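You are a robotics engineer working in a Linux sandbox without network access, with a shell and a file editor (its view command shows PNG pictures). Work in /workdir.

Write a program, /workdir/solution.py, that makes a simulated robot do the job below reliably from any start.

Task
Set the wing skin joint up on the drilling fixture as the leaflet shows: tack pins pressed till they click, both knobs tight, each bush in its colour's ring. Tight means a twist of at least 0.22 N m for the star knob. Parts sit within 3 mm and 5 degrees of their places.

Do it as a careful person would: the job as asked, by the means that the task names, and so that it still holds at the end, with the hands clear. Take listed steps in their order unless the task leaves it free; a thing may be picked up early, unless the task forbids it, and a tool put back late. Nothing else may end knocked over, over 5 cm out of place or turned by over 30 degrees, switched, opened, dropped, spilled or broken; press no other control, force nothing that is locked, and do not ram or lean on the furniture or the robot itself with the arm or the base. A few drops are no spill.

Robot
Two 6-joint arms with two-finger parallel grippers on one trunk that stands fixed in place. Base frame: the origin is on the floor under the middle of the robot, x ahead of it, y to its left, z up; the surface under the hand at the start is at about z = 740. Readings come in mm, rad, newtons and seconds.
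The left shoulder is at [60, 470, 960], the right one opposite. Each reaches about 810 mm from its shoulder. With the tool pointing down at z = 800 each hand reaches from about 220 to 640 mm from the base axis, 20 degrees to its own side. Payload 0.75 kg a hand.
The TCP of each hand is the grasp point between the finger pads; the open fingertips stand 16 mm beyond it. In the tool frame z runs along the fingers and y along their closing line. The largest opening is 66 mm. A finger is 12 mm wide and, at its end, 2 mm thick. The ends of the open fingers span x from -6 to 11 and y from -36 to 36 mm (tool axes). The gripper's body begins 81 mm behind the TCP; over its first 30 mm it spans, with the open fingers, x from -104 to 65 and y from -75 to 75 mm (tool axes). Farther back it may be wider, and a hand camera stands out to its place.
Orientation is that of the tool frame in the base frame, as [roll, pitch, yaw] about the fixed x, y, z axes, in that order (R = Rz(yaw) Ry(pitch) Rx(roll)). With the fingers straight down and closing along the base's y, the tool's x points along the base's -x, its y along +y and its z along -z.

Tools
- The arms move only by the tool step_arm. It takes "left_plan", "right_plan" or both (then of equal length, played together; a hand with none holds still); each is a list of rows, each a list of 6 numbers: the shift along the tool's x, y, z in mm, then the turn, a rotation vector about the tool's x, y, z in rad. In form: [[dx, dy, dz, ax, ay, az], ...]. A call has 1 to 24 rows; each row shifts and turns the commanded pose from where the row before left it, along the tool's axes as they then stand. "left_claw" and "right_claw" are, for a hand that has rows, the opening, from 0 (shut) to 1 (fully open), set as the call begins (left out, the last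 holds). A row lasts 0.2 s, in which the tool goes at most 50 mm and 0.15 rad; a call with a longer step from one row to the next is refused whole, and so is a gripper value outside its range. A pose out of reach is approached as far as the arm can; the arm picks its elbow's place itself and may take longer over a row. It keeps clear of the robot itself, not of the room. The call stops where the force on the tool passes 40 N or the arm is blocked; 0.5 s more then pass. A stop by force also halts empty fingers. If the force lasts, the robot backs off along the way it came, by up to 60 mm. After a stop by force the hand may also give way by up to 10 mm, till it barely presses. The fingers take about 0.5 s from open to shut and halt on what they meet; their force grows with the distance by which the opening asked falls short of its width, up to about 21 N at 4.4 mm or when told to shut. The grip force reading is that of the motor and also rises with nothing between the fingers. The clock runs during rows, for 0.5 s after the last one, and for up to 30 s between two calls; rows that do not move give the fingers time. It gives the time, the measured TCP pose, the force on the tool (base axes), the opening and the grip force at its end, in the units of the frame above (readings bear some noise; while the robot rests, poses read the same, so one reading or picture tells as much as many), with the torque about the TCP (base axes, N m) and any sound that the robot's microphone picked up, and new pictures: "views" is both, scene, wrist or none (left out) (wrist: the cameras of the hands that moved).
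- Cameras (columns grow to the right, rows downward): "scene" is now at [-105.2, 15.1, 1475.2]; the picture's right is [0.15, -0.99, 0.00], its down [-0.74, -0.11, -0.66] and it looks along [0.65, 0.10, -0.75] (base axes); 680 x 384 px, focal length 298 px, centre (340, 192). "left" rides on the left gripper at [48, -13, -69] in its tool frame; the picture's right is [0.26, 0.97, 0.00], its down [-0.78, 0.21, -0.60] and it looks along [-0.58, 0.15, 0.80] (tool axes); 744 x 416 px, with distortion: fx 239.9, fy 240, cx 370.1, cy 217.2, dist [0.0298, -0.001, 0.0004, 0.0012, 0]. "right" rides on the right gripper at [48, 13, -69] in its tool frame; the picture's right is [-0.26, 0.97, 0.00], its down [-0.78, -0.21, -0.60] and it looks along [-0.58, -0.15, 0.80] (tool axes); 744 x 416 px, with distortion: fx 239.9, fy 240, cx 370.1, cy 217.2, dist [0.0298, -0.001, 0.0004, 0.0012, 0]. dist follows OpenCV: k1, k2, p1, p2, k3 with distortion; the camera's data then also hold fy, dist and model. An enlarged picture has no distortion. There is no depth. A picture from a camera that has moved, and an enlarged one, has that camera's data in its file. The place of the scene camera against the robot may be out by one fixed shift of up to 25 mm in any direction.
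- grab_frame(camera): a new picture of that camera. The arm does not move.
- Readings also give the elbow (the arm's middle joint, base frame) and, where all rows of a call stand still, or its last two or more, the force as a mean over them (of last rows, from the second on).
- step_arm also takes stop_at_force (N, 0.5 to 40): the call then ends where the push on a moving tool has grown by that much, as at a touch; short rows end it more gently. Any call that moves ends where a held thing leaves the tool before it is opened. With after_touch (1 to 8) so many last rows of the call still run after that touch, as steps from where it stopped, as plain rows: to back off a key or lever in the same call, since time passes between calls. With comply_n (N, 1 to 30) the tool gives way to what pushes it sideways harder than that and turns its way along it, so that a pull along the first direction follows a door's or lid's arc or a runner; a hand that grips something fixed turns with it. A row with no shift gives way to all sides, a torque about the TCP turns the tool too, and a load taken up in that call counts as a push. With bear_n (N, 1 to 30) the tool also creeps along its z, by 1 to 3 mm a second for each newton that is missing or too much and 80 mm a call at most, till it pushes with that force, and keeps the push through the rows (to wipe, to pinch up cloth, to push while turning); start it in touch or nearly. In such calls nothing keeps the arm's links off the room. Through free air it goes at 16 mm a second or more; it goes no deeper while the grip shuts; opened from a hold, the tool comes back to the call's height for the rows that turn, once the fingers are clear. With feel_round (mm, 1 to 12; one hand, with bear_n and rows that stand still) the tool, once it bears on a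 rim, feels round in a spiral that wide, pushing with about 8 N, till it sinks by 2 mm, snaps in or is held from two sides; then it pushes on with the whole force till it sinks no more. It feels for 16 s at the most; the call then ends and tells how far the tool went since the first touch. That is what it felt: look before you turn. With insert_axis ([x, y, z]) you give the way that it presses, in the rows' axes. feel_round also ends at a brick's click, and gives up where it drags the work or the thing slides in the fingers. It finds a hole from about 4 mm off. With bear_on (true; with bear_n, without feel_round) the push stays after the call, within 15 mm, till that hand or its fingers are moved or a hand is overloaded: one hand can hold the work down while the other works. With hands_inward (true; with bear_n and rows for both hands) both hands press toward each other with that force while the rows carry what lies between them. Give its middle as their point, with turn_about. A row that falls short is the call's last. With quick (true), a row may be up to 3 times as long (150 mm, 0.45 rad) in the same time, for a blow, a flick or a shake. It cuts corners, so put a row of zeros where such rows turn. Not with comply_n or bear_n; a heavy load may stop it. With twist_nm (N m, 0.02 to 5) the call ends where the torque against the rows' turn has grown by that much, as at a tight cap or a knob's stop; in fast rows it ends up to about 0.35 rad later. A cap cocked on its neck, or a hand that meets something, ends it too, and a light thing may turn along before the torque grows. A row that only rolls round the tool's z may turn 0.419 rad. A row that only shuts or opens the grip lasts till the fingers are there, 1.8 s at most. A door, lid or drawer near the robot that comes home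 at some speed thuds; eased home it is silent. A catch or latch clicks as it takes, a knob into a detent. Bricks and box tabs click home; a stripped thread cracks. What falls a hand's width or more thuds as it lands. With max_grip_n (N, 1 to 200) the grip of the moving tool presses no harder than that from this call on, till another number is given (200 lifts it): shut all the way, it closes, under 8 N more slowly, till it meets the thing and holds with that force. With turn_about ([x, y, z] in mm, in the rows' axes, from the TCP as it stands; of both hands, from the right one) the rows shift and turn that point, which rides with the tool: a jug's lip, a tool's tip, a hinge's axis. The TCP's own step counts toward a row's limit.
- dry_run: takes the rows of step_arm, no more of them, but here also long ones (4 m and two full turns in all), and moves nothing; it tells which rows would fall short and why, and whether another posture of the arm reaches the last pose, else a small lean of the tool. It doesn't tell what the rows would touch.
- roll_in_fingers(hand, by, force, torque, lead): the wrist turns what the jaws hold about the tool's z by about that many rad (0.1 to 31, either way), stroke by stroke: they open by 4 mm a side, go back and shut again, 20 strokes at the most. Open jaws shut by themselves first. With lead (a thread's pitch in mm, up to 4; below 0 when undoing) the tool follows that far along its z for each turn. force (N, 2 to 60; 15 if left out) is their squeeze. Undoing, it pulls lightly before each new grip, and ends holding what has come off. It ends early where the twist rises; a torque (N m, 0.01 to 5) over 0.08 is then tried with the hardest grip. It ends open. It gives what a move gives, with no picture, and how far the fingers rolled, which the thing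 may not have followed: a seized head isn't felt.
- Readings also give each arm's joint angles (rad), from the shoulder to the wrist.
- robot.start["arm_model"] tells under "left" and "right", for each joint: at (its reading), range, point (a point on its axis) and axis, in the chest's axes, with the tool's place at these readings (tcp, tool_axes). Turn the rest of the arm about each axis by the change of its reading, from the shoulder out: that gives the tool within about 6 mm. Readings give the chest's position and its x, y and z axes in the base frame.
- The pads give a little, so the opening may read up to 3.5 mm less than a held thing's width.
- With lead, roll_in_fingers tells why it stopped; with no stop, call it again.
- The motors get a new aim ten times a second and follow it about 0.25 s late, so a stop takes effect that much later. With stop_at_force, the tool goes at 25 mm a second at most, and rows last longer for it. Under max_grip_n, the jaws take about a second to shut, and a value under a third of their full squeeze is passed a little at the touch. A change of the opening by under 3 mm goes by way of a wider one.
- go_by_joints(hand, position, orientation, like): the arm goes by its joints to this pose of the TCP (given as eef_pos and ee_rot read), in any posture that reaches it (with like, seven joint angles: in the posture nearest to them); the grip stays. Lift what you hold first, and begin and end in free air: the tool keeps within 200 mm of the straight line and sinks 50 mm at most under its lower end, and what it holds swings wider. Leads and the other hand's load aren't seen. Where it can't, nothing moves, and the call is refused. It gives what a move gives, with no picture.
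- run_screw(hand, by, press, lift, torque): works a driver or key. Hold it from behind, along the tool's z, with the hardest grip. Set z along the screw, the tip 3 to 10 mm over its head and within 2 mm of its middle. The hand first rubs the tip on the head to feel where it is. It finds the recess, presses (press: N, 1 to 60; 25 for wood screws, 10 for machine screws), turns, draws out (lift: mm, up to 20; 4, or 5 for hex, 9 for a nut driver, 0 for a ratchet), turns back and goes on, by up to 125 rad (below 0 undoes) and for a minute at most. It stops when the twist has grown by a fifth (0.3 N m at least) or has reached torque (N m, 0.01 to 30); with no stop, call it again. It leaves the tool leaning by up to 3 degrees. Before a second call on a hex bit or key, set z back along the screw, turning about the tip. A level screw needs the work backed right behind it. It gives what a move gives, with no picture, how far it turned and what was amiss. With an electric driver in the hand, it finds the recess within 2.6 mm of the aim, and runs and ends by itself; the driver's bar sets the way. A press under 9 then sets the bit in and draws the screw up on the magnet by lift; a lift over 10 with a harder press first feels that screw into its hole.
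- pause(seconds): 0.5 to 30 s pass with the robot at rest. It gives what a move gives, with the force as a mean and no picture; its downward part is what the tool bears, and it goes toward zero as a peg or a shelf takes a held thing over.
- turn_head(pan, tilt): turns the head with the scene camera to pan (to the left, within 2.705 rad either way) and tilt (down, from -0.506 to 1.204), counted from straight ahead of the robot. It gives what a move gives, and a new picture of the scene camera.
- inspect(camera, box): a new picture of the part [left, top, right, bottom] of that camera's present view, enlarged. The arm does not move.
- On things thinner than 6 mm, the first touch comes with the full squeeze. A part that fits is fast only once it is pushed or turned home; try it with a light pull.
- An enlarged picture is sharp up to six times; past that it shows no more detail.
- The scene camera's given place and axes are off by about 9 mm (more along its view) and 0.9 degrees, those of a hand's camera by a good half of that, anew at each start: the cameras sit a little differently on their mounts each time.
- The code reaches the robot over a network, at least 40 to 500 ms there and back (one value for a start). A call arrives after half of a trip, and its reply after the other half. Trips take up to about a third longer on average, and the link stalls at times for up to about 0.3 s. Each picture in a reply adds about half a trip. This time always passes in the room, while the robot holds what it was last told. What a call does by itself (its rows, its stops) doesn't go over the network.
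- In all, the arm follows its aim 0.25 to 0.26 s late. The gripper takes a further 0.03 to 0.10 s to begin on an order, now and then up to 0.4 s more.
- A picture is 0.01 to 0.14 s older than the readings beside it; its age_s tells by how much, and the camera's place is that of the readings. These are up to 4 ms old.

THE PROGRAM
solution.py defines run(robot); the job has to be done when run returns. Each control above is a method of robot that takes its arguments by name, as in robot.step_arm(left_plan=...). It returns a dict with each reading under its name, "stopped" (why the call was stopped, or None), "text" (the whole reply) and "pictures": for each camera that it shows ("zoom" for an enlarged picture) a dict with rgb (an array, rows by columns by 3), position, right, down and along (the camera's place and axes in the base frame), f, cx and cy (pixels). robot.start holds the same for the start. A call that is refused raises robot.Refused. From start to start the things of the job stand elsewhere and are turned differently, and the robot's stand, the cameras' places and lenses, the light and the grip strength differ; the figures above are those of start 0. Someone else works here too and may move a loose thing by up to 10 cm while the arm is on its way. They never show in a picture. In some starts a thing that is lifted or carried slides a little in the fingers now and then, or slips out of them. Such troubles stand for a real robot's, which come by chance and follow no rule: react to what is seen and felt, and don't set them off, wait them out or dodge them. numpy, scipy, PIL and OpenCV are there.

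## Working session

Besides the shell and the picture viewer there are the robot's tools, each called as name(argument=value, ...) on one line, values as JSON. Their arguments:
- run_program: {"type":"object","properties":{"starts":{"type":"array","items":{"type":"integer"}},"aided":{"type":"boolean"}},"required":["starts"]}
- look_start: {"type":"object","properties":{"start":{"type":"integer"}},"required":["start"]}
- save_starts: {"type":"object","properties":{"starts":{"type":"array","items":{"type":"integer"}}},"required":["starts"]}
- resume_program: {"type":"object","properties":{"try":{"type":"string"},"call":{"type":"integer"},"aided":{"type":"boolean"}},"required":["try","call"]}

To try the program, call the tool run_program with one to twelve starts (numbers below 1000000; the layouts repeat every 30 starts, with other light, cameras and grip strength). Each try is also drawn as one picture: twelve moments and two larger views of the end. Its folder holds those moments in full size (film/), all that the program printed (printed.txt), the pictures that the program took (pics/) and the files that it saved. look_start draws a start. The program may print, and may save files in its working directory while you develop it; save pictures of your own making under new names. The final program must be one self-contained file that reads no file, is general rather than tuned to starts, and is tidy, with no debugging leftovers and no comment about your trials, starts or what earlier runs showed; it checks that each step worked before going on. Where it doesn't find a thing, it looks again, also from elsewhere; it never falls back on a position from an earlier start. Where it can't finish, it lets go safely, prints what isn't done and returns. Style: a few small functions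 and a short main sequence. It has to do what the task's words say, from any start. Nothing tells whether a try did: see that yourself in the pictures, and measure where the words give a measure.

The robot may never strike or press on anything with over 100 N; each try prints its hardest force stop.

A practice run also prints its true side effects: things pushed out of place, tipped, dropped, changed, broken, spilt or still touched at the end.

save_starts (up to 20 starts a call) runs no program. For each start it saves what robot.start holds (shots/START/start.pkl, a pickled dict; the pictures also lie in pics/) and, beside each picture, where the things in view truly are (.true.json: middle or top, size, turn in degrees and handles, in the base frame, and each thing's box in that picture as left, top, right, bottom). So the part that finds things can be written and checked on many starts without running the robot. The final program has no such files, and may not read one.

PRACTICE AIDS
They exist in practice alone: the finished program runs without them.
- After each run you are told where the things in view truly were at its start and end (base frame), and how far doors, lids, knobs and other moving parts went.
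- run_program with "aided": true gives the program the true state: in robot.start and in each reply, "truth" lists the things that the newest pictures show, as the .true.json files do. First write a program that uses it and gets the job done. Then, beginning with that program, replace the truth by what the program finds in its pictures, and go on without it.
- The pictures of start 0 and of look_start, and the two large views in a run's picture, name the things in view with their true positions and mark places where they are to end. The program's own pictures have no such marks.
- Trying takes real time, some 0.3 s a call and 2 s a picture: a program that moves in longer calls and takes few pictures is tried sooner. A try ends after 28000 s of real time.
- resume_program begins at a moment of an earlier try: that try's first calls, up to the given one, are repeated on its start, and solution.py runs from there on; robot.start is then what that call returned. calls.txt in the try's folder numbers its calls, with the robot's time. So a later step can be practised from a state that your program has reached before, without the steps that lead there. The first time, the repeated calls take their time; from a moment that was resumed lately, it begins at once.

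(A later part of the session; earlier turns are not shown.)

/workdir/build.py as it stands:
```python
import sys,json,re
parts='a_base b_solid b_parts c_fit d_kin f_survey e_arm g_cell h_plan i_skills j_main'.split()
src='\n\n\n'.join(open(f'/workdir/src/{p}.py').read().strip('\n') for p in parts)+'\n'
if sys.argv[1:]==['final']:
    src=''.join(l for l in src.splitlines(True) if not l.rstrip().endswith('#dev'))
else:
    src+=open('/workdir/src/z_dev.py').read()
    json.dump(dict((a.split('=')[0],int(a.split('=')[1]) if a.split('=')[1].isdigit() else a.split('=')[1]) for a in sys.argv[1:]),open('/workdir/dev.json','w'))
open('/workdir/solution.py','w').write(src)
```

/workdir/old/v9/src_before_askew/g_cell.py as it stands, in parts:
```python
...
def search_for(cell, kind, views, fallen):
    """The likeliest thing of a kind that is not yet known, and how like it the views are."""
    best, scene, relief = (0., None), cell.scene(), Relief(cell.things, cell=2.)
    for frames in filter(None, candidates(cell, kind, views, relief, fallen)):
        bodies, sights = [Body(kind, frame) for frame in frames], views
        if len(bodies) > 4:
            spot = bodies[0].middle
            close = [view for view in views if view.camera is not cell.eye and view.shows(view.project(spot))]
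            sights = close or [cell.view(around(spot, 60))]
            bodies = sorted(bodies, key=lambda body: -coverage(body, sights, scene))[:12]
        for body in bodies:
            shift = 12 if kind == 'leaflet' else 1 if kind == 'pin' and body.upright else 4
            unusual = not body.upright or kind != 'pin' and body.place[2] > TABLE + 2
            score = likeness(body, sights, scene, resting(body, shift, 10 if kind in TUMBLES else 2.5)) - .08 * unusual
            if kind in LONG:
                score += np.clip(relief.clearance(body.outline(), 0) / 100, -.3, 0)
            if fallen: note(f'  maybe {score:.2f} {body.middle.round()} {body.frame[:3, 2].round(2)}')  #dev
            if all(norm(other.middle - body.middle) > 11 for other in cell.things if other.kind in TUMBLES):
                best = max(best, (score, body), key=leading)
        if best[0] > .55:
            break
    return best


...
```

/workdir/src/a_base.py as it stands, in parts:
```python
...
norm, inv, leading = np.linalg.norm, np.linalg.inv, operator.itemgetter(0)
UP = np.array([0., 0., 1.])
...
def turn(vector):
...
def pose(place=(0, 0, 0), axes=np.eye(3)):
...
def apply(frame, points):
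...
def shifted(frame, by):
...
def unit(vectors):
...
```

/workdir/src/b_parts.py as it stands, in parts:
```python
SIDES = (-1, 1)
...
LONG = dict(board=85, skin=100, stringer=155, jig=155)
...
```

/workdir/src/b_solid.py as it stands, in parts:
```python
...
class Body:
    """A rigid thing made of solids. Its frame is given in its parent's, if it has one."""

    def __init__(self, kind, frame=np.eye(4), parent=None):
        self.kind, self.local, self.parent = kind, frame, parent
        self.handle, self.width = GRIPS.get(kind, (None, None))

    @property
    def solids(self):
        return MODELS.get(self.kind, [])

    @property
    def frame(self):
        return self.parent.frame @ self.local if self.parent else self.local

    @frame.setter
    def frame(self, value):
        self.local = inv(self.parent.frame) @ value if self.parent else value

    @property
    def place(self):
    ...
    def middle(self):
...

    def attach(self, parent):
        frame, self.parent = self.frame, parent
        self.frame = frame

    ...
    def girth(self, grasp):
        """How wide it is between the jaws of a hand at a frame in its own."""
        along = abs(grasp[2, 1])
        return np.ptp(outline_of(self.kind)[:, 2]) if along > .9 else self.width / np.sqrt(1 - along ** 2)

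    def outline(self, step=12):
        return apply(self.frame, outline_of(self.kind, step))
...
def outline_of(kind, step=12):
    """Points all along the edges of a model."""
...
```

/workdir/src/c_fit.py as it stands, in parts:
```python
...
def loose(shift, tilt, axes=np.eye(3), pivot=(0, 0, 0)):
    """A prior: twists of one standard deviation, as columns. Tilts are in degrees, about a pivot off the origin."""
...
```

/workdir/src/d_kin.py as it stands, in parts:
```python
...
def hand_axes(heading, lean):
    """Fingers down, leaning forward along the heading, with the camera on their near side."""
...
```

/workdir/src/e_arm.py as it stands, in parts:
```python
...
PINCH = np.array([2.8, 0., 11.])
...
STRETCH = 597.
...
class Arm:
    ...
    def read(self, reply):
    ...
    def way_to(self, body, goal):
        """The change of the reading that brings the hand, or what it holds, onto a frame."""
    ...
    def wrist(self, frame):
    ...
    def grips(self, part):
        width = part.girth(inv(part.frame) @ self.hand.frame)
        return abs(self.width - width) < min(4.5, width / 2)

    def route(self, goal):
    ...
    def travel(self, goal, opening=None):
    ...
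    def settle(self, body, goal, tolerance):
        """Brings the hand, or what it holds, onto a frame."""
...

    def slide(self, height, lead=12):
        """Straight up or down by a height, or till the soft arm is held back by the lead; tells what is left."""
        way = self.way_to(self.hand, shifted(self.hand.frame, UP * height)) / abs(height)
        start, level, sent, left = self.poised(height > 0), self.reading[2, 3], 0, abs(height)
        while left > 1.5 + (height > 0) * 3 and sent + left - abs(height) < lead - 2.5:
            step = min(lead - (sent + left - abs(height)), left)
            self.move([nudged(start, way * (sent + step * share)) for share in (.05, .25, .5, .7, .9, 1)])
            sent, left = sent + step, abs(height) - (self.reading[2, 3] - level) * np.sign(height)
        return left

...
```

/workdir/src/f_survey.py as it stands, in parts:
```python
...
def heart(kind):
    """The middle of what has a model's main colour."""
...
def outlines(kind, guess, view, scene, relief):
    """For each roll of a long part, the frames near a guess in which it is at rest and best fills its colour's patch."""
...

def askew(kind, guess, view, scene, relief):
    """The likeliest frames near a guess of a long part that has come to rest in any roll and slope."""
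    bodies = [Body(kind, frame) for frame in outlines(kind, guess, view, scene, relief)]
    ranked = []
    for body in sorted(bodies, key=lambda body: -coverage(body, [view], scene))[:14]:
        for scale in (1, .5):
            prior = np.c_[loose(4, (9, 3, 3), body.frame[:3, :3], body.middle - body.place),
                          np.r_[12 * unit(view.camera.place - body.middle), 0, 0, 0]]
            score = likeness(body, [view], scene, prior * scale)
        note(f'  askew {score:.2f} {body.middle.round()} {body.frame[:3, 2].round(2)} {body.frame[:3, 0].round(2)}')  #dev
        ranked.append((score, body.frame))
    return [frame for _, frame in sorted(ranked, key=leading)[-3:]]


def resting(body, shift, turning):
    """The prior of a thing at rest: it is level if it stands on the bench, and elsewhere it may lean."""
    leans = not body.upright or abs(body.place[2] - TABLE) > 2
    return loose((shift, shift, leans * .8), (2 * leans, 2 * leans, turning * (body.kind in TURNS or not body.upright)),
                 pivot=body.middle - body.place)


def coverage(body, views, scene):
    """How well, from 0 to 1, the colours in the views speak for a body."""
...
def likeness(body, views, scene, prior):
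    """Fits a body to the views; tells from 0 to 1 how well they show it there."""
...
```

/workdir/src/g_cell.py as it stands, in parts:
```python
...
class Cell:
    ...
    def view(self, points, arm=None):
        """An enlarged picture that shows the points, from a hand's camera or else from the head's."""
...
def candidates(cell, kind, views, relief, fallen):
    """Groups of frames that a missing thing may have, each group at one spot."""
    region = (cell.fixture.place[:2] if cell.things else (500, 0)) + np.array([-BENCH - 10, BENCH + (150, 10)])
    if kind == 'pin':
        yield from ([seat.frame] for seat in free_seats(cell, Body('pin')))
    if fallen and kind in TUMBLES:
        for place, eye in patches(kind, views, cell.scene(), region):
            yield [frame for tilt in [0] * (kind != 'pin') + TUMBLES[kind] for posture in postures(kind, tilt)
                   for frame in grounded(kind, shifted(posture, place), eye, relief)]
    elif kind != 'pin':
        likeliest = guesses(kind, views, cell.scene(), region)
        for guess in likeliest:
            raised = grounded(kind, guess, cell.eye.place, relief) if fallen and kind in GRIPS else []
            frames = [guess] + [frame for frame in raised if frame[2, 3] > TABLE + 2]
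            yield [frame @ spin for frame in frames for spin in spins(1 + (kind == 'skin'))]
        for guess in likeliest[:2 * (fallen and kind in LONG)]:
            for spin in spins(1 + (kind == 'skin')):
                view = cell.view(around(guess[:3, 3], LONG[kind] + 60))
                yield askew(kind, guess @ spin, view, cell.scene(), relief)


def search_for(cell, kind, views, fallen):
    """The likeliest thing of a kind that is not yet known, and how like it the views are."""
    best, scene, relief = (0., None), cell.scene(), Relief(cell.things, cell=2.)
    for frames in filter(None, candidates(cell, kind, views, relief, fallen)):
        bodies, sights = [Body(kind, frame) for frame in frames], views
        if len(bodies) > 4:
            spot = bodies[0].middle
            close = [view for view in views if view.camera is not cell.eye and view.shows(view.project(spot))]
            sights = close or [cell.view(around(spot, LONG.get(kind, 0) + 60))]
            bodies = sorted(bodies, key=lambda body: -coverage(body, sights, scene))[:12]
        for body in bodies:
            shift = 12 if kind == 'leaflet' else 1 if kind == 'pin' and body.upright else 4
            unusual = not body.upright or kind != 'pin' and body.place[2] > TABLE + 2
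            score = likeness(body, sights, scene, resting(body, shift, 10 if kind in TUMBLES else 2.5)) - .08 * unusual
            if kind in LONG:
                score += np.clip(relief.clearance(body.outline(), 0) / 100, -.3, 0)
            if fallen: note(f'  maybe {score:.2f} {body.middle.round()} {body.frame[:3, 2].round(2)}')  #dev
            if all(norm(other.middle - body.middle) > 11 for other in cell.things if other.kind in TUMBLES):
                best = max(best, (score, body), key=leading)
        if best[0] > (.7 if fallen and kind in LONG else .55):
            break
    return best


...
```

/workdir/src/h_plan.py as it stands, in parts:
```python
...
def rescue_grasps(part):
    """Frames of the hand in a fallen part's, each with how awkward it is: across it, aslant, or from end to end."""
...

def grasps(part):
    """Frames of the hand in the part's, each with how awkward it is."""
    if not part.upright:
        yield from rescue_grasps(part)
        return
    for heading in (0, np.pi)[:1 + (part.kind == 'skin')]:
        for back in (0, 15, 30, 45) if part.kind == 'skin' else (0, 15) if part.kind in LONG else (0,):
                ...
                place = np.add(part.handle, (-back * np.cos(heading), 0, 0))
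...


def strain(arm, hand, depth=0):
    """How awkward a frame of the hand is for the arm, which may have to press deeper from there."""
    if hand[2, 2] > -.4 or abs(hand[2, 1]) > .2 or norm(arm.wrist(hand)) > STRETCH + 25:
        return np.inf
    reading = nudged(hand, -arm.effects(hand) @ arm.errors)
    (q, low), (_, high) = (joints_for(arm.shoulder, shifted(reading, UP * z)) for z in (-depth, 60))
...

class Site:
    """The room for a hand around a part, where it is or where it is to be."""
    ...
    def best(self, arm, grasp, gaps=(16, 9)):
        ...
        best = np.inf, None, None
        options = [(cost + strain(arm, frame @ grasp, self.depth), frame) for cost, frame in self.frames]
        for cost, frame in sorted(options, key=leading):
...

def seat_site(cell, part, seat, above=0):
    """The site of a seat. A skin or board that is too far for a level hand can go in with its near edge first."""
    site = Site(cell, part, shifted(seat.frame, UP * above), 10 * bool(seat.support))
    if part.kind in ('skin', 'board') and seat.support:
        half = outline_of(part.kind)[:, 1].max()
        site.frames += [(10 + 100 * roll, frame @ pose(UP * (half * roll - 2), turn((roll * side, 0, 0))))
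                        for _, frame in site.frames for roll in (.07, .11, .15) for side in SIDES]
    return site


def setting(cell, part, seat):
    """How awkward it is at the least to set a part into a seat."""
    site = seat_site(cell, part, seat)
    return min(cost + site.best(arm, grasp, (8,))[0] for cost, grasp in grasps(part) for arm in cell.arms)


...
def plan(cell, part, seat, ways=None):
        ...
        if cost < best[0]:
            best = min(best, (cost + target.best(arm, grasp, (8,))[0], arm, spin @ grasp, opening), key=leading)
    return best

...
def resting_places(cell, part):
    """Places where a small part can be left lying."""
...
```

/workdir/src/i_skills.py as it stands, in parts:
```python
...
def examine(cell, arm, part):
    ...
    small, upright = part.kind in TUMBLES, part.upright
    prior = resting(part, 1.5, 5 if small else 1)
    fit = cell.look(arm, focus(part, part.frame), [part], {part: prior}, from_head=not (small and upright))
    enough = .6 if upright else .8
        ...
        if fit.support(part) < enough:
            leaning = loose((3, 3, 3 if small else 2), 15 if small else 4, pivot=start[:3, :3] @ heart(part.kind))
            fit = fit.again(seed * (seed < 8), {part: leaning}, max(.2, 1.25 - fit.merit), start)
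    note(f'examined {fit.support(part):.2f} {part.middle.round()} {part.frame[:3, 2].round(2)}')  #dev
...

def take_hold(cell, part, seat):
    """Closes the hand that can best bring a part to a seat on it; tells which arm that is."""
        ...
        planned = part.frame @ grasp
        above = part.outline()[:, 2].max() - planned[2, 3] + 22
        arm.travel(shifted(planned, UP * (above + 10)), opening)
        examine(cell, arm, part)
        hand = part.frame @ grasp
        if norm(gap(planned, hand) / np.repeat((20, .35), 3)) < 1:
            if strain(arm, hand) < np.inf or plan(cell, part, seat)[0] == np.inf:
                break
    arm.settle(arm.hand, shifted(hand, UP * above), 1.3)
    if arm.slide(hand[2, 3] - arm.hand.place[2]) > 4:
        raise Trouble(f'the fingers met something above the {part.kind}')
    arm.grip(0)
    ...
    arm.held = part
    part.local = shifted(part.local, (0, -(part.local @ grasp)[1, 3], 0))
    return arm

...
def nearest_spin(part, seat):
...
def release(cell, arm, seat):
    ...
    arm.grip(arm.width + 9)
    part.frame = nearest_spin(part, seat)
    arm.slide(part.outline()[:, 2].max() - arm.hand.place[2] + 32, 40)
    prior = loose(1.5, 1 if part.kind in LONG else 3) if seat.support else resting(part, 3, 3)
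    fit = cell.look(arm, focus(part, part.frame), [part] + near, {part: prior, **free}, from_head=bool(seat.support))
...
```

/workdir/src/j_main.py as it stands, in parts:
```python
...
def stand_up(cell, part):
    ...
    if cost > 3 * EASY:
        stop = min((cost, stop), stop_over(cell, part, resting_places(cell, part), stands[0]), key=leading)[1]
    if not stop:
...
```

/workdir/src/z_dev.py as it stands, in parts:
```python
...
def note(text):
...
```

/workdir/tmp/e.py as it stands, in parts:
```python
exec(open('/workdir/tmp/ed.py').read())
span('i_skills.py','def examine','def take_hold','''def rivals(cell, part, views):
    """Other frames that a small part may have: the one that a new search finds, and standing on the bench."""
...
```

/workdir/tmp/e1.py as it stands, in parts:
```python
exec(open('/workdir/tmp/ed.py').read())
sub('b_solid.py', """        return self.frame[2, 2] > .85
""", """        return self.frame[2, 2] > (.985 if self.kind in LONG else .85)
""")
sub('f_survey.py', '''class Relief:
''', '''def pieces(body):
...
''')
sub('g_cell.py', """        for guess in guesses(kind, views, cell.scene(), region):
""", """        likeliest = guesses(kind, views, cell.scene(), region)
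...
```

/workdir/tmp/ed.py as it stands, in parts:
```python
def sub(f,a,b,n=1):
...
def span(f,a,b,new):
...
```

View /workdir/tmp/a.png

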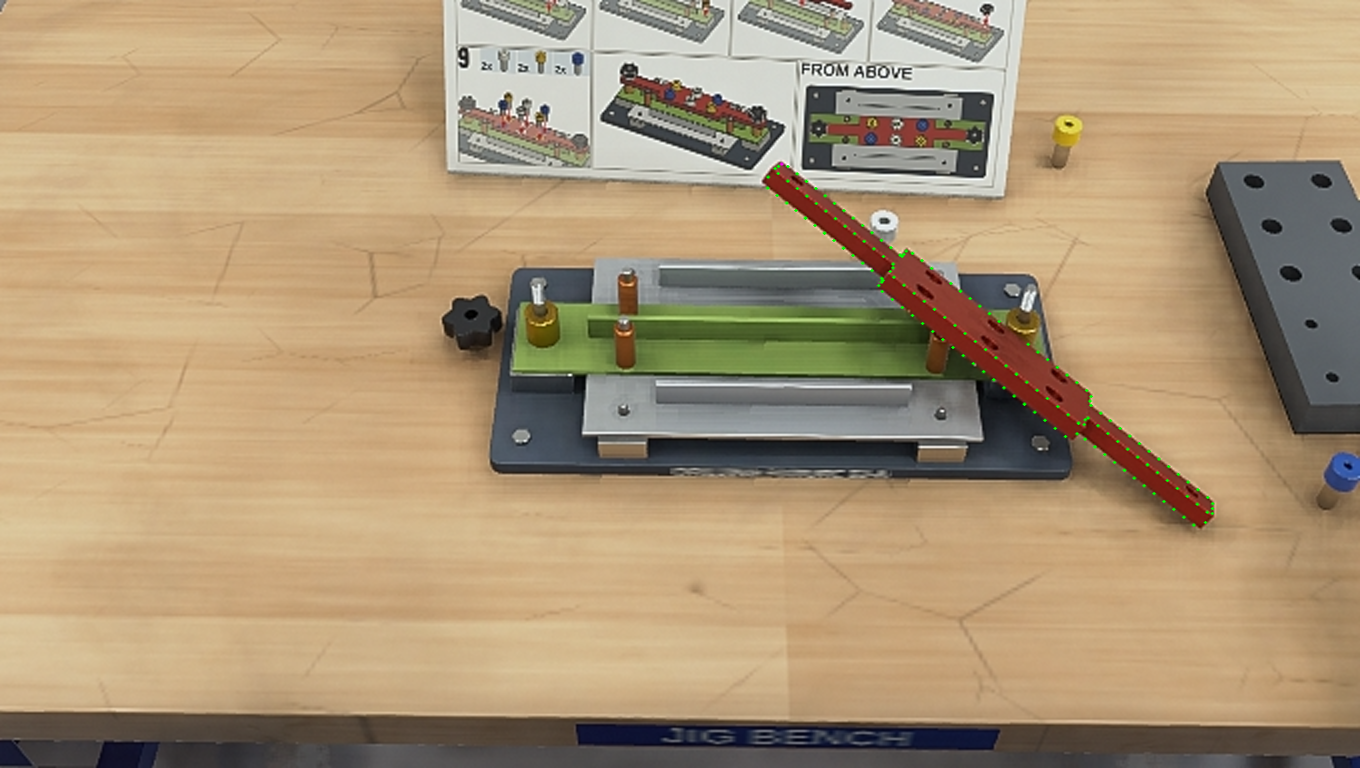

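```bash
cd /workdir; cat > tmp/e2.py <<'EOF'
exec(open('/workdir/tmp/ed.py').read())
sub('g_cell.py', "        if best[0] > (.7 if fallen and kind in LONG else .55):\n", "        if best[0] > .55:\n")
span('f_survey.py', "def askew(", "def resting(", '''def adrift(body, eye):
    """The prior of a long part that lies askew and has been seen from one place only."""
    return np.c_[loose(2, (4.5, 2, 2), body.frame[:3, :3], body.middle - body.place),
                 np.r_[8 * unit(eye - body.middle), 0, 0, 0]]


def askew(kind, guess, view, scene, relief):
    """The likeliest frames near a guess of a long part that has come to rest in any roll and slope."""
    bodies, ranked = [Body(kind, frame) for frame in outlines(kind, guess, view, scene, relief)], []
    for body in sorted(bodies, key=lambda body: -coverage(body, [view], scene))[:14]:
        for scale in (2, 1):
            score = likeness(body, [view], scene, adrift(body, view.camera.place) * scale)
        note(f'  askew {score:.2f} {body.middle.round()} {body.frame[:3, 2].round(2)} {body.frame[:3, 0].round(2)}')  #dev
        ranked.append((score, body.frame))
    return [frame for _, frame in sorted(ranked, key=leading)[-3:]]


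''')
sub('b_solid.py', """    def attach(self, parent):
""", """    @property
    def askew(self):
        return self.kind in LONG and not self.upright

    def attach(self, parent):
""")
sub('b_solid.py', """        along = abs(grasp[2, 1])
""", """        along = abs(grasp[2, 1])
        if self.kind in LONG and along > .7:
            return np.ptp(self.solids[0].points[:, 2])
""")
sub('f_survey.py', "def askew(", "def askew_frames(")
sub('g_cell.py', "yield askew(", "yield askew_frames(")
sub('e_arm.py', """        return abs(self.width - width) < min(4.5, width / 2)
""", """        slack = min(4.5, width / 2)
        return -slack < self.width - width < slack + 7 * part.askew
""")
sub('e_arm.py', '''    def slide(self, height, lead=12):
        """Straight up or down by a height, or till the soft arm is held back by the lead; tells what is left."""
        way = self.way_to(self.hand, shifted(self.hand.frame, UP * height)) / abs(height)
''', '''    def slide(self, height, lead=12, along=UP):
        """Straight up or down by a height, or till the soft arm is held back by the lead; tells what is left."""
        way = self.way_to(self.hand, shifted(self.hand.frame, along * height)) / abs(height)
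''')
sub('h_plan.py', '''def grasps(part):
    """Frames of the hand in the part's, each with how awkward it is."""
    if not part.upright:
        yield from rescue_grasps(part)
        return
''', '''def edge_grasps(part):
    """Frames of the hand in a long part's, each with how awkward it is: pinching a long edge, even aslant."""
    _, half, thickness = part.solids[0].points.max(0)
    for side, heading, x in itertools.product(SIDES, (0, np.pi)[:1 + (part.kind == 'skin')], (0, -20, 20)):
        for slant, lean in itertools.product((0, -.25, .25, -.5, .5), (0, -.25, .25, -.5, .5, .75)):
            axes = turn((slant - side * np.pi / 2, 0, 0)) @ hand_axes(heading, lean)
            cost = (lean / .5) ** 2 + (x / 10) ** 2 + (slant / .1) ** 2
            yield cost, pose((x, side * (half - 9), thickness / 2), axes) @ pose(-PINCH)


def squared(part, grasp):
    """A grasp as it is once the jaws have turned an edge that they pinch aslant."""
    if part.kind not in LONG or abs(grasp[2, 1]) < .7:
        return grasp
    pinch = apply(grasp, PINCH)
    return pose(pinch, turn((np.arctan(grasp[1, 1] / grasp[2, 1]), 0, 0))) @ pose(-pinch) @ grasp


def grasps(part):
    """Frames of the hand in the part's, each with how awkward it is."""
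    if part.askew:
        yield from edge_grasps(part)
    elif not part.upright:
        yield from rescue_grasps(part)
        return
''')
sub('h_plan.py', '''def strain(arm, hand, depth=0):
    """How awkward a frame of the hand is for the arm, which may have to press deeper from there."""
    if hand[2, 2] > -.4 or abs(hand[2, 1]) > .2 or norm(arm.wrist(hand)) > STRETCH + 25:
        return np.inf
''', '''def strain(arm, hand, part, depth=0):
    """How awkward a frame of the hand at a part is for the arm, which may have to press deeper from there."""
    if hand[2, 2] > -.4 or abs(hand[2, 1]) > (.77 if part.askew else .2) or norm(arm.wrist(hand)) > STRETCH + 25:
        return np.inf
''')
sub('h_plan.py', "strain(arm, frame @ grasp, self.depth)", "strain(arm, frame @ grasp, self.part, self.depth)")
span('h_plan.py', "def seat_site(", "def setting(", '''def seat_site(cell, part, seat, above=0):
    """The site of a seat. A skin or board that is too far for a level hand can go in with its near edge first,
    and a part that is held by one edge can be stood aslant on the other, to fall on its underside."""
    site = Site(cell, part, shifted(seat.frame, UP * above), 10 * bool(seat.support))
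    half = outline_of(part.kind)[:, 1].max()
    if part.kind in ('skin', 'board') and seat.support:
        site.frames += [(10 + 100 * roll, frame @ pose(UP * (half * roll - 2), turn((roll * side, 0, 0))))
                        for _, frame in site.frames for roll in (.07, .11, .15) for side in SIDES]
    elif part.askew and not seat.support:
        site.frames += [(0, frame @ pose((0, -side * half, 0), turn((side * 1.05, 0, 0))) @ pose((0, side * half, 0)))
                        for _, frame in site.frames for side in SIDES]
    return site


''')
sub('h_plan.py', """            best = min(best, (cost + target.best(arm, grasp, (8,))[0], arm, spin @ grasp, opening), key=leading)
""", """            cost += target.best(arm, squared(part, grasp), (8,))[0]
            best = min(best, (cost, arm, spin @ grasp, opening), key=leading)
""")
sub('i_skills.py', """    prior = resting(part, 1.5, 5 if small else 1)
""", """    prior = adrift(part, cell.eye.place) if part.askew else resting(part, 1.5, 5 if small else 1)
""")
sub('i_skills.py', """            leaning = loose((3, 3, 3 if small else 2), 15 if small else 4, pivot=start[:3, :3] @ heart(part.kind))
""", """            pivot = start[:3, :3] @ heart(part.kind)
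            leaning = loose(3, 15, pivot=pivot) if small else 1.5 * adrift(part, cell.eye.place)
""")
sub('i_skills.py', '''def take_hold(''', '''def along_pads(hand):
    """The steepest way up in the plane of the pads, for each mm of height."""
    way = UP - hand[2, 1] * hand[:3, 1]
    return way / way[2]


def take_hold(''')
sub('i_skills.py', """        above = part.outline()[:, 2].max() - planned[2, 3] + 22
        arm.travel(shifted(planned, UP * (above + 10)), opening)
""", """        outline = part.outline()
        above = outline[norm(outline - planned[:3, 3], axis=1) < 65, 2].max() - planned[2, 3] + 22
        arm.travel(shifted(planned, along_pads(planned) * (above + 10)), opening)
""")
sub('i_skills.py', "if strain(arm, hand) < np.inf or", "if strain(arm, hand, part) < np.inf or")
sub('i_skills.py', """    arm.settle(arm.hand, shifted(hand, UP * above), 1.3)
    if arm.slide(hand[2, 3] - arm.hand.place[2]) > 4:
""", """    arm.settle(arm.hand, shifted(hand, along_pads(hand) * above), 1.3)
    if arm.slide(hand[2, 3] - arm.hand.place[2], along=along_pads(hand)) > 4:
""")
sub('i_skills.py', """    part.local = shifted(part.local, (0, -(part.local @ grasp)[1, 3], 0))
""", """    part.local = shifted(part.local, (0, -(part.local @ grasp)[1, 3], 0)) @ grasp @ inv(squared(part, grasp))
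""")
sub('i_skills.py', """    part.frame = nearest_spin(part, seat)
    arm.slide(part.outline()[:, 2].max() - arm.hand.place[2] + 32, 40)
""", """    part.frame = nearest_spin(part, seat)
    arm.slide(max(part.outline()[:, 2].max() - arm.hand.place[2] + 32, 24), 40, along_pads(arm.hand.frame))
""")
sub('j_main.py', "resting_places(cell, part), stands[0]), key=leading)[1]", "resting_places(cell, part), *stands[:1]), key=leading)[1]")
EOF
python tmp/e2.py; python build.py; grep -n "def settle" -A18 src/e_arm.py | head -5; sed -n '/def askew_frames/,/def coverage/p' src/f_survey.py
```

```text
175:    def settle(self, body, goal, tolerance):
176-        """Brings the hand, or what it holds, onto a frame."""
177-        half = LONG.get(body.kind, 0)
178-        slack = np.array([.006, .006, 0] if half else [.012, .012, .03])
179-        for tries in range(8):
def askew_frames(kind, guess, view, scene, relief):
    """The likeliest frames near a guess of a long part that has come to rest in any roll and slope."""
    bodies, ranked = [Body(kind, frame) for frame in outlines(kind, guess, view, scene, relief)], []
    for body in sorted(bodies, key=lambda body: -coverage(body, [view], scene))[:14]:
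        for scale in (2, 1):
            score = likeness(body, [view], scene, adrift(body, view.camera.place) * scale)
        note(f'  askew {score:.2f} {body.middle.round()} {body.frame[:3, 2].round(2)} {body.frame[:3, 0].round(2)}')  #dev
        ranked.append((score, body.frame))
    return [frame for _, frame in sorted(ranked, key=leading)[-3:]]


def resting(body, shift, turning):
    """The prior of a thing at rest: it is level if it stands on the bench, and elsewhere it may lean."""
    leans = not body.upright or abs(body.place[2] - TABLE) > 2
    return loose((shift, shift, leans * .8), (2 * leans, 2 * leans, turning * (body.kind in TURNS or not body.upright)),
                 pivot=body.middle - body.place)


def coverage(body, views, scene):
```

```bash
cd /workdir; sed -n 466,478p runs/042_start36/calls.txt; python build.py state=042_start36/state0453_9.pkl call=472 count=1
```

```text
466 1092.9 s step_arm
467 1093.7 s go_by_joints
468 1095.0 s step_arm
469 1096.8 s step_arm
470 1098.6 s step_arm
471 1104.4 s step_arm
472 1108.4 s step_arm
473 1108.5 s inspect
474 1108.6 s inspect
475 1108.7 s inspect
476 1111.1 s inspect
477 1112.5 s inspect
478 1113.7 s inspect
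```

resume_program(try="042_start36", call=472)

```text
start 36: the program ran to its end; ended at 2129 s after 425 calls; force stops 1, the hardest at 41 N; side effects: none; picture: runs/043_start36/film.png
truly, at the start (base frame, mm): backing board middle [304.0, 280.0, 748.0], turned -91.0 degrees; skin panel middle [493.0, 229.0, 752.0], turned 3.0 degrees; skin panel middle [687.0, 379.0, 752.0], turned -169.0 degrees; primed splice stringer middle [365.0, -33.0, 752.0], turned -92.0 degrees; drill jig bar middle [451.0, -312.0, 746.0], turned -179.0 degrees; blue slip bush middle [572.0, -519.0, 761.0], turned -166.0 degrees; blue slip bush middle [401.0, -402.0, 761.0], turned 104.0 degrees; yellow slip bush middle [339.0, -474.0, 761.0], turned 106.0 degrees; yellow slip bush middle [711.0, -282.0, 761.0], turned -6.0 degrees; white slip bush middle [606.0, -136.0, 761.0], turned 88.0 degrees; white slip bush middle [595.0, -565.0, 761.0], turned 80.0 degrees; brass spacer middle [410.0, -598.0, 752.0], turned 43.0 degrees; brass spacer middle [280.0, -220.0, 752.0], turned 97.0 degrees; copper tack pin middle [477.0, -417.0, 784.0], turned -88.0 degrees; copper tack pin middle [479.0, -467.0, 784.0], turned -88.0 degrees; copper tack pin middle [523.0, -416.0, 784.0], turned -88.0 degrees
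truly, at the end (base frame, mm): backing board middle [500.0, -60.0, 760.0], turned -90.0 degrees; skin panel middle [539.0, -60.0, 780.0], turned -90.0 degrees; skin panel middle [462.0, -67.0, 787.0], turned 90.0 degrees; primed splice stringer middle [501.0, -61.0, 787.0], turned -90.0 degrees; drill jig bar middle [453.0, -53.0, 808.0], turned 72.0 degrees; blue slip bush middle [572.0, -519.0, 761.0], turned -166.0 degrees; blue slip bush middle [401.0, -402.0, 761.0], turned 104.0 degrees; yellow slip bush middle [339.0, -474.0, 761.0], turned 106.0 degrees; yellow slip bush middle [711.0, -282.0, 761.0], turned -6.0 degrees; white slip bush middle [606.0, -136.0, 761.0], turned 88.0 degrees; white slip bush middle [595.0, -565.0, 761.0], turned 80.0 degrees; brass spacer middle [500.0, -215.0, 791.0], turned 89.0 degrees; copper tack pin middle [521.0, -160.0, 789.0], turned -31.0 degrees; copper tack pin middle [463.0, -128.0, 786.0], turned 175.0 degrees; copper tack pin middle [487.0, 58.0, 786.0], turned -35.0 degrees; star knob middle [527.0, 146.0, 753.0], turned 71.0 degrees
Mishap: the jig does not go in.
Mishap: the jig does not go in.
Mishap: the jig does not go in.
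Mishap: the right arm stopped: stopped in row 5 (right hand): the held thing left the tool; the commanded pose is now the measured one.
Mishap: the right arm stopped: stopped in row 5 (right hand): the held thing left the tool; the commanded pose is now the measured one.
Mishap: the right arm stopped: stopped in row 5 (right hand): the held thing left the tool; the commanded pose is now the measured one.
Mishap: the right arm stopped: stopped in row 8 (right hand): the held thing left the tool; the commanded pose is now the measured one.
Mishap: the right arm stopped: stopped in row 5 (right hand): the held thing left the tool; the commanded pose is now the measured one.
Not done too many mishaps
```

```bash
cd /workdir; grep -v "maybe\|askew\|check \|anchor\|settle" runs/043_start36/out.txt | cut -c1-230 | head -120
```

```text
 478   1128   648 ==== jig [ 476. -199.  801.] -> [358.  -1. 740.] cost 42.9 ('right', np.float64(1.0), 66.0)
 483   1165   664 look jig 0.98/514 |x| 2.5
 483   1165   664 examined 0.98 [ 467. -197.  808.] [-0.76  0.1   0.65]
 491   1182   679 pick width 57.7 miss [-5.253 -1.281  2.045 -0.009 -0.005 -0.005]
 498   1198   696 look jig 0.99/1026 fixture 0.91/201 skin 0.21/23 stringer 0.00/0 |x| 5.2
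 498   1198   696 in hand [-0.737 -0.577  0.805 -0.016 -0.042  0.033] hand [-0.663  0.398  0.732 -0.011 -0.001 -0.007]
 505   1212   707 look jig 0.98/559 fixture 0.90/121 skin 0.00/0 skin 0.00/0 stringer 0.55/18 |x| 3.9
 505   1212   707 released jig 0.98 off [1.316 0.234 0.    0.    0.    0.016]
 505   1212   708 ==== jig [360.  -1. 740.] -> [493. -61. 800.] cost 1.5 ('right', np.float64(25.0), 66.0)
 509   1221   716 look jig 0.99/1041 |x| 1.4
 509   1221   716 examined 0.99 [360.   0. 750.] [0. 0. 1.]
 513   1230   724 pick width 57.8 miss [ 0.653  0.056  1.418 -0.001 -0.007 -0.001]
 519   1241   737 look jig 0.95/1054 fixture 0.78/240 skin 0.50/2 skin 0.27/100 stringer 0.61/194 pin 0.77/10 pin 0.15/9 pin 1.00/3 pin 0.14/8 spacer 0.60/33 spacer 0.69/37 |x| 4.4
 519   1241   737 in hand [-0.11   0.112 -0.007 -0.002 -0.004  0.002] hand [ 0.383  0.406 -1.519 -0.005 -0.014 -0.002]
 524   1270   758    text: the right tool went since the first touch: [1.1, 1.6, -3.3]
 527   1271   762 look jig 0.96/1059 fixture 0.71/275 skin 0.93/13 skin 0.25/93 stringer 0.54/148 pin 0.14/1 pin 0.16/10 pin 0.60/3 pin 0.07/4 spacer 0.58/30 spacer 0.59/30 |x| 3.6
 527   1271   762 in hand [ 0.144  0.153 -3.114 -0.02   0.022  0.015] hand [ 0.891  0.031 -0.289 -0.001 -0.     0.   ]
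 527   1271   762 @ felt s 0.3 l [2.4 1.5] z [19.8 20.9] roll 0.29 -0.00 F [-1.8  2.3  3.3]
 533   1280   778 look jig 0.96/1116 fixture 0.87/381 skin 0.98/59 skin 0.21/89 stringer 0.46/136 pin 0.44/4 pin 0.12/7 pin 1.00/2 pin 0.10/6 spacer 0.44/12 spacer 0.58/30 |x| 3.2
 533   1280   778 in hand [-0.173 -0.017  0.323  0.006 -0.049 -0.006] hand [ 0.115  0.093 -0.337  0.002  0.01   0.001]
 533   1280   778 @ pushed 0 s -0.1 l [1.7 0.7] z [19.1  2.3] roll -0.01 0.05 F [ 1.5 -2.1 13.3]
 537   1288   796 look jig 0.95/1089 fixture 0.86/413 skin 0.93/94 skin 0.21/83 stringer 0.49/122 pin 0.71/22 pin 0.11/8 pin 1.00/2 pin 0.08/5 spacer 0.56/15 spacer 0.47/20 |x| 3.1
 537   1288   796 in hand [ 0.076 -0.036 -0.308  0.001  0.027 -0.004] hand [ 0.461  0.205 -0.132  0.001  0.002  0.004]
 537   1288   796 @ pushed 1 s 0.5 l [-0.2  0.7] z [10.5  1.9] roll -0.00 0.03 F [-5.8  4.4  6. ]
 541   1297   814 look jig 0.95/1074 fixture 0.84/413 skin 0.94/94 skin 0.21/94 stringer 0.52/125 pin 0.85/29 pin 0.10/8 pin 0.08/5 spacer 0.56/15 spacer 0.55/21 |x| 1.9
 541   1297   814 in hand [ 0.014  0.017 -0.304 -0.001  0.011 -0.002] hand [ 0.218 -0.101  0.058  0.001  0.     0.002]
 541   1297   814 @ pushed 2 s 0.5 l [0.8 1.3] z [7.3 1.8] roll -0.00 0.02 F [ 3.4 -5.   9.8]
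 545   1305   832 look jig 0.94/1068 fixture 0.84/412 skin 0.93/88 skin 0.21/82 stringer 0.53/128 pin 0.81/25 pin 0.12/9 pin 0.10/6 spacer 0.57/16 spacer 0.55/21 |x| 1.5
 545   1305   832 in hand [ 0.021 -0.028 -0.448 -0.003  0.008 -0.003] hand [ 0.142 -0.029  0.021  0.002 -0.001 -0.   ]
 545   1305   832 @ pushed 3 s 0.3 l [0.9 2.4] z [7.3 1.6] roll 0.00 0.02 F [-3.8  5.8 12.4]
 549   1314   852 look jig 0.93/1065 fixture 0.86/422 skin 0.86/71 skin 0.21/93 stringer 0.50/121 pin 0.87/26 pin 0.12/9 pin 0.08/5 spacer 0.61/17 spacer 0.54/22 |x| 1.5
 549   1314   852 in hand [-0.113  0.001 -0.37  -0.004  0.006  0.001] hand [ 0.288  0.028  0.008  0.001 -0.001  0.   ]
 549   1314   852 @ pushed 4 s 0.2 l [0.9 2.4] z [7.2 1.6] roll 0.00 0.02 F [-0.5 -0.7 12.5]
 555   1323   866 look jig 0.95/1137 fixture 0.70/184 skin 1.00/16 skin 0.23/79 stringer 0.59/238 pin 0.84/38 pin 0.08/5 pin 0.85/22 pin 0.10/6 spacer 0.58/32 spacer 0.63/34 |x| 4.2
 555   1323   866 in hand [-0.127  0.008  0.594  0.01  -0.065 -0.002] hand [-1.133  0.364  0.123 -0.003  0.002  0.001]
 563   1364   903    stopped: stopped in row 2 (right hand): it sank and bears again, or is held from two sides; the commanded pose is now t
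 563   1364   903    text: the right tool went since the first touch: [-1.0, -0.5, -4.8]
 566   1364   907 look jig 0.95/1041 fixture 0.66/262 skin 0.93/13 skin 0.21/86 stringer 0.60/252 pin 0.57/4 pin 0.07/4 pin 0.50/2 pin 0.07/3 spacer 0.60/31 spacer 0.55/28 |x| 3.8
 566   1364   907 in hand [-0.081  0.051 -1.228 -0.013  0.082  0.01 ] hand [-1.023  0.062  1.298  0.001 -0.002  0.002]
 566   1364   907 @ felt s 0.4 l [-0.7  0.4] z [23.9 23.3] roll 0.36 0.00 F [-0.8  2.2  2.2]
 573   1376   923 look jig 0.93/1070 fixture 0.86/414 skin 0.98/48 skin 0.21/85 stringer 0.49/119 pin 0.97/30 pin 0.08/6 pin 0.08/5 spacer 0.48/13 spacer 0.49/18 |x| 4.2
 573   1376   923 in hand [-0.406 -0.089 -0.217  0.015 -0.008 -0.01 ] hand [-0.896 -0.01   1.027 -0.008  0.003 -0.007]
 573   1376   923 @ pushed 0 s -0.4 l [-0.4 -1.3] z [8.8 5.8] roll 0.01 0.01 F [-0.1  1.9 13.1]
 576   1383   939 look jig 0.93/1067 fixture 0.86/414 skin 0.93/40 skin 0.21/85 stringer 0.50/122 pin 0.94/30 pin 0.12/9 pin 0.08/5 spacer 0.54/15 spacer 0.49/18 |x| 1.6
 576   1383   939 in hand [-0.296  0.015 -0.369 -0.007 -0.     0.003] hand [ 0.077  0.057  0.082 -0.001  0.    -0.002]
 576   1383   939 @ pushed 1 s -0.2 l [-0.4 -1.3] z [8.6 5.8] roll 0.00 0.01 F [ 1.7 -2.8 11.7]
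 580   1392   959 look jig 0.92/1072 fixture 0.85/411 skin 0.93/40 skin 0.21/76 stringer 0.51/125 pin 0.94/29 pin 0.09/7 pin 0.08/5 spacer 0.57/16 spacer 0.49/18 |x| 1.8
 580   1392   959 in hand [-0.097 -0.027 -0.591  0.01   0.002 -0.002] hand [ 0.238  0.01   0.175 -0.002  0.001 -0.001]
 580   1392   959 @ pushed 2 s -0.6 l [-0.3 -1.4] z [8.4 6.1] roll 0.01 0.01 F [-5.7  6.6 13. ]
 584   1400   979 look jig 0.92/1070 fixture 0.84/405 skin 0.95/40 skin 0.21/87 stringer 0.52/127 pin 0.90/28 pin 0.09/7 pin 0.08/5 spacer 0.62/18 spacer 0.47/17 |x| 1.2
 584   1400   979 in hand [-0.17   0.014 -0.356 -0.004  0.004  0.001] hand [-0.103 -0.021 -0.028 -0.001  0.    -0.001]
 584   1400   979 @ pushed 3 s -0.0 l [-0.1 -1.5] z [7.9 6.2] roll 0.01 0.01 F [-3.   3.  11.7]
 588   1408  1003 look jig 0.92/1065 fixture 0.82/394 skin 0.95/40 skin 0.21/77 stringer 0.54/131 pin 0.84/27 pin 0.11/8 pin 0.08/5 spacer 0.57/16 spacer 0.53/19 |x| 1.2
 588   1408  1003 in hand [-0.238 -0.016 -0.651  0.003  0.002 -0.001] hand [ 0.037  0.046  0.154 -0.001  0.001  0.   ]
 588   1408  1003 @ pushed 4 s 0.1 l [-0.2 -1.6] z [7.8 6.1] roll 0.01 0.01 F [ 3.1 -4.5 12.8]
 594   1417  1019 look jig 0.92/1085 fixture 0.67/189 skin 0.86/19 skin 0.23/75 stringer 0.56/219 pin 0.83/10 pin 0.07/4 pin 0.89/40 pin 0.02/1 spacer 0.65/36 spacer 0.62/32 |x| 4.6
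 594   1417  1019 in hand [-0.199 -0.023 -0.35   0.008  0.12   0.003] hand [-0.188  0.267 -0.866 -0.    -0.     0.003]
 602   1456  1061    stopped: stopped in row 2 (right hand): it sank and bears again, or is held from two sides; the commanded pose is now t
 602   1456  1061    text: the right tool went since the first touch: [-0.4, 0.7, -5.6]
 605   1456  1067 look jig 0.94/1052 fixture 0.84/296 skin 0.93/13 skin 0.23/85 stringer 0.45/123 pin 0.29/2 pin 0.07/4 pin 0.17/2 spacer 0.64/34 spacer 0.51/26 |x| 3.7
 605   1456  1067 in hand [-0.212 -0.041 -1.684 -0.051  0.021  0.001] hand [-0.404 -0.24   0.938  0.     0.004  0.003]
 605   1456  1067 @ felt s -0.0 l [-0.5 -0.3] z [23.2 24.3] roll 0.29 -0.00 F [-0.2 -0.8  1.7]
 612   1468  1088 look jig 0.94/1072 fixture 0.84/396 skin 1.00/44 skin 0.21/113 stringer 0.51/124 pin 0.93/26 pin 0.20/14 pin 0.06/3 spacer 0.56/15 spacer 0.45/15 |x| 4.4
 612   1468  1088 in hand [-0.132  0.021 -0.076  0.008 -0.01  -0.   ] hand [-1.41   0.308  1.696  0.002  0.005  0.003]
 612   1468  1088 @ pushed 0 s -0.3 l [-2.4 -1.8] z [10.4  5.7] roll -0.00 0.02 F [ 5.3 -5.1 14.2]
 615   1475  1110 look jig 0.93/1058 fixture 0.81/382 skin 1.00/44 skin 0.21/97 stringer 0.54/128 pin 0.86/24 pin 0.19/13 pin 0.07/3 spacer 0.48/13 spacer 0.36/12 |x| 3.8
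 615   1475  1110 in hand [-1.562 -0.102 -1.875 -0.003  0.003 -0.002] hand [ 0.482 -0.014 -0.393  0.    -0.004 -0.   ]
 615   1475  1110 @ pushed 1 s 0.3 l [-2.1 -1.8] z [10.   5.5] roll 0.00 0.01 F [-1.5 -0.4  9.9]
 619   1483  1132 look jig 0.93/1046 fixture 0.84/390 skin 0.96/43 skin 0.21/69 stringer 0.53/125 pin 0.85/23 pin 0.13/8 pin 0.08/3 spacer 0.48/13 spacer 0.45/15 |x| 3.2
 619   1483  1132 in hand [-2.638  0.399 -1.543 -0.019 -0.001  0.004] hand [-0.319 -0.002  0.258  0.    -0.    -0.   ]
 619   1483  1132 @ pushed 2 s 0.2 l [-2.8 -2.1] z [10.6  5.7] roll -0.02 0.02 F [ 0.1 -2.7  9. ]
 623   1492  1157 look jig 0.93/1049 fixture 0.85/393 skin 1.00/41 skin 0.21/75 stringer 0.52/124 pin 0.86/19 pin 0.10/6 pin 0.06/2 spacer 0.50/14 spacer 0.44/15 |x| 5.6
 623   1492  1157 in hand [-3.459 -0.1   -3.32  -0.034 -0.003  0.019] hand [-0.687  0.159  0.594  0.     0.003  0.002]
 623   1492  1157 @ pushed 3 s 0.2 l [-3.3 -1.9] z [10.9  5.5] roll -0.06 0.02 F [-7.9 10.2  6.7]
 627   1500  1182 look jig 0.93/1022 fixture 0.84/397 skin 1.00/42 skin 0.21/77 stringer 0.50/118 pin 0.93/28 pin 0.10/6 pin 0.00/0 spacer 0.59/16 spacer 0.50/17 |x| 8.3
 627   1500  1182 in hand [-4.922  0.109 -2.963  0.001 -0.003 -0.009] hand [ 1.346 -0.045 -1.172  0.001 -0.005  0.   ]
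 627   1500  1182 @ pushed 4 s -0.0 l [-2.2 -0.9] z [9.7 4. ] roll -0.06 0.02 F [-5.4  7.2  9.3]
 632   1508  1199 look jig 0.93/1123 fixture 0.77/183 skin 1.00/12 skin 0.23/73 stringer 0.53/199 pin 0.86/31 pin 0.10/6 pin 0.67/2 pin 0.03/2 spacer 0.62/34 spacer 0.76/42 |x| 5.2
 632   1508  1199 in hand [-0.266  0.031 -0.006  0.005 -0.089  0.003] hand [-1.201  0.069  0.059 -0.     0.005  0.001]
 640   1540  1233    stopped: stopped in row 2 (right hand): it sank and bears again, or is held from two sides; the commanded pose is now t
 640   1540  1233    text: the right tool went since the first touch: [1.5, 0.0, -7.7]
 643   1541  1240 look jig 0.55/587 fixture 0.83/300 skin 1.00/2 skin 0.21/68 stringer 0.39/110 pin 0.79/11 pin 0.07/5 pin 0.05/1 spacer 0.65/33 spacer 0.56/30 |x| 7.1
 643   1541  1242 again 0.5900562851782364
 643   1541  1243 again 0.5900562851782364
 643   1541  1245 again 0.5900562851782364
 643   1541  1246 again 0.5900562851782364
 643   1541  1248 again 0.5900562851782364
 643   1541  1250 again 0.5900562851782364
 643   1541  1251 again 0.5900562851782364
 643   1541  1251 in hand [-2.377 -1.606 -2.593 -0.127 -0.017  0.071] hand [-1.142 -0.698 -1.192 -0.001  0.006  0.001]
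 643   1541  1251 @ felt s 0.4 l [4.8 2.3] z [27.8 17.7] roll 0.19 0.03 F [-1.6  1.3  2.3]
 644   1556  1266    stopped: stopped in row 2 (right hand): it sank and bears again, or is held from two sides; the commanded pose is now t
 644   1556  1266    text: the right tool went since the first touch: [0.9, 0.2, -6.4]
 647   1557  1273 look jig 0.54/584 fixture 0.82/297 skin 0.86/6 skin 0.16/50 stringer 0.40/113 pin 0.75/9 pin 0.06/5 pin 0.06/1 spacer 0.62/23 spacer 0.47/26 |x| 3.3
 647   1557  1274 again 0.650278293135436
 647   1557  1276 again 0.650278293135436
 647   1557  1277 again 0.650278293135436
 647   1557  1279 again 0.650278293135436
 647   1557  1280 again 0.7257575757575758
 647   1557  1282 again 0.7257575757575758
 647   1557  1283 again 0.7257575757575758
 647   1557  1283 in hand [ 3.321 -1.762  2.874 -0.039  0.015  0.048] hand [-0.465 -0.056  0.022 -0.002  0.002 -0.002]
 647   1557  1283 @ felt s 1.9 l [14.2  0.4] z [17.2  8.2] roll 0.13 0.03 F [ 2.2 -2.7  2.4]
 652   1578  1318 !! the jig does not go in
 657   1587  1335    stopped: stopped in row 6 (right hand): the force on the tool passed its limit at 41 N (the readings are from after the
 666   1604  1358 find jig 0.68 (array([439.5, -64.8, 826.5]), array([-0.01, -0.03,  1.  ]))
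 666   1604  1358 ==== jig [440. -64. 816.] -> [493. -61. 800.] cost 1.6 ('right', np.float64(20.0), 66.0)
 670   1618  1371 look jig 0.48/528 |x| 3.4
 670   1618  1372 examined 0.98 [452. -67. 812.] [-0.05 -0.    1.  ]
 674   1629  1380 pick width 58.1 miss [ 0.386  0.912 -0.18  -0.019 -0.014 -0.027]
 680   1640  1397 look jig 0.96/1048 fixture 0.74/275 skin 0.88/15 skin 0.27/103 stringer 0.60/196 pin 0.67/6 pin 0.08/5 pin 0.83/5 pin 0.10/6 spacer 0.55/30 spacer 0.64/34 |x| 4.4
 680   1640  1397 in hand [-0.395  0.255  0.066 -0.019 -0.016 -0.005] hand [ 0.851  0.328 -1.848 -0.005 -0.009 -0.002]
 684   1666  1428    text: the right tool went since the first touch: [0.5, 0.8, -2.0]
 687   1667  1433 look jig 0.94/1027 fixture 0.74/293 skin 0.93/13 skin 0.21/73 stringer 0.59/238 pin 0.43/3 pin 0.11/7 pin 0.75/3 pin 0.08/5 spacer 0.62/32 spacer 0.50/27 |x| 7.0
 687   1667  1433 in hand [ 0.118  0.039 -2.227 -0.008  0.017 -0.009] hand [-1.432  0.57   2.207  0.001  0.005  0.001]
 687   1667  1433 @ felt s -0.0 l [-0.1  0.1] z [23.8 22.9] roll -0.32 0.00 F [ 2.6 -2.1  3.8]
 694   1678  1454 look jig 0.95/1083 fixture 0.86/422 skin 0.99/99 skin 0.21/76 stringer 0.50/121 pin 0.81/30 pin 0.12/9 pin 0.90/9 pin 0.10/6 spacer 0.54/15 spacer 0.55/21 |x| 3.0
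 694   1678  1454 in hand [-0.184 -0.018  0.141  0.005 -0.006 -0.006] hand [-0.74   0.079  0.939 -0.004  0.005 -0.004]
 694   1678  1454 @ pushed 0 s 0.4 l [1.4 0.2] z [5.4 8. ] roll 0.00 -0.01 F [-3.   3.8 14.7]
 698   1685  1476 look jig 0.96/1086 fixture 0.86/421 skin 1.00/108 skin 0.21/81 stringer 0.52/127 pin 0.81/30 pin 0.12/9 pin 0.90/9 pin 0.07/4 spacer 0.52/14 spacer 0.53/19 |x| 1.1
```

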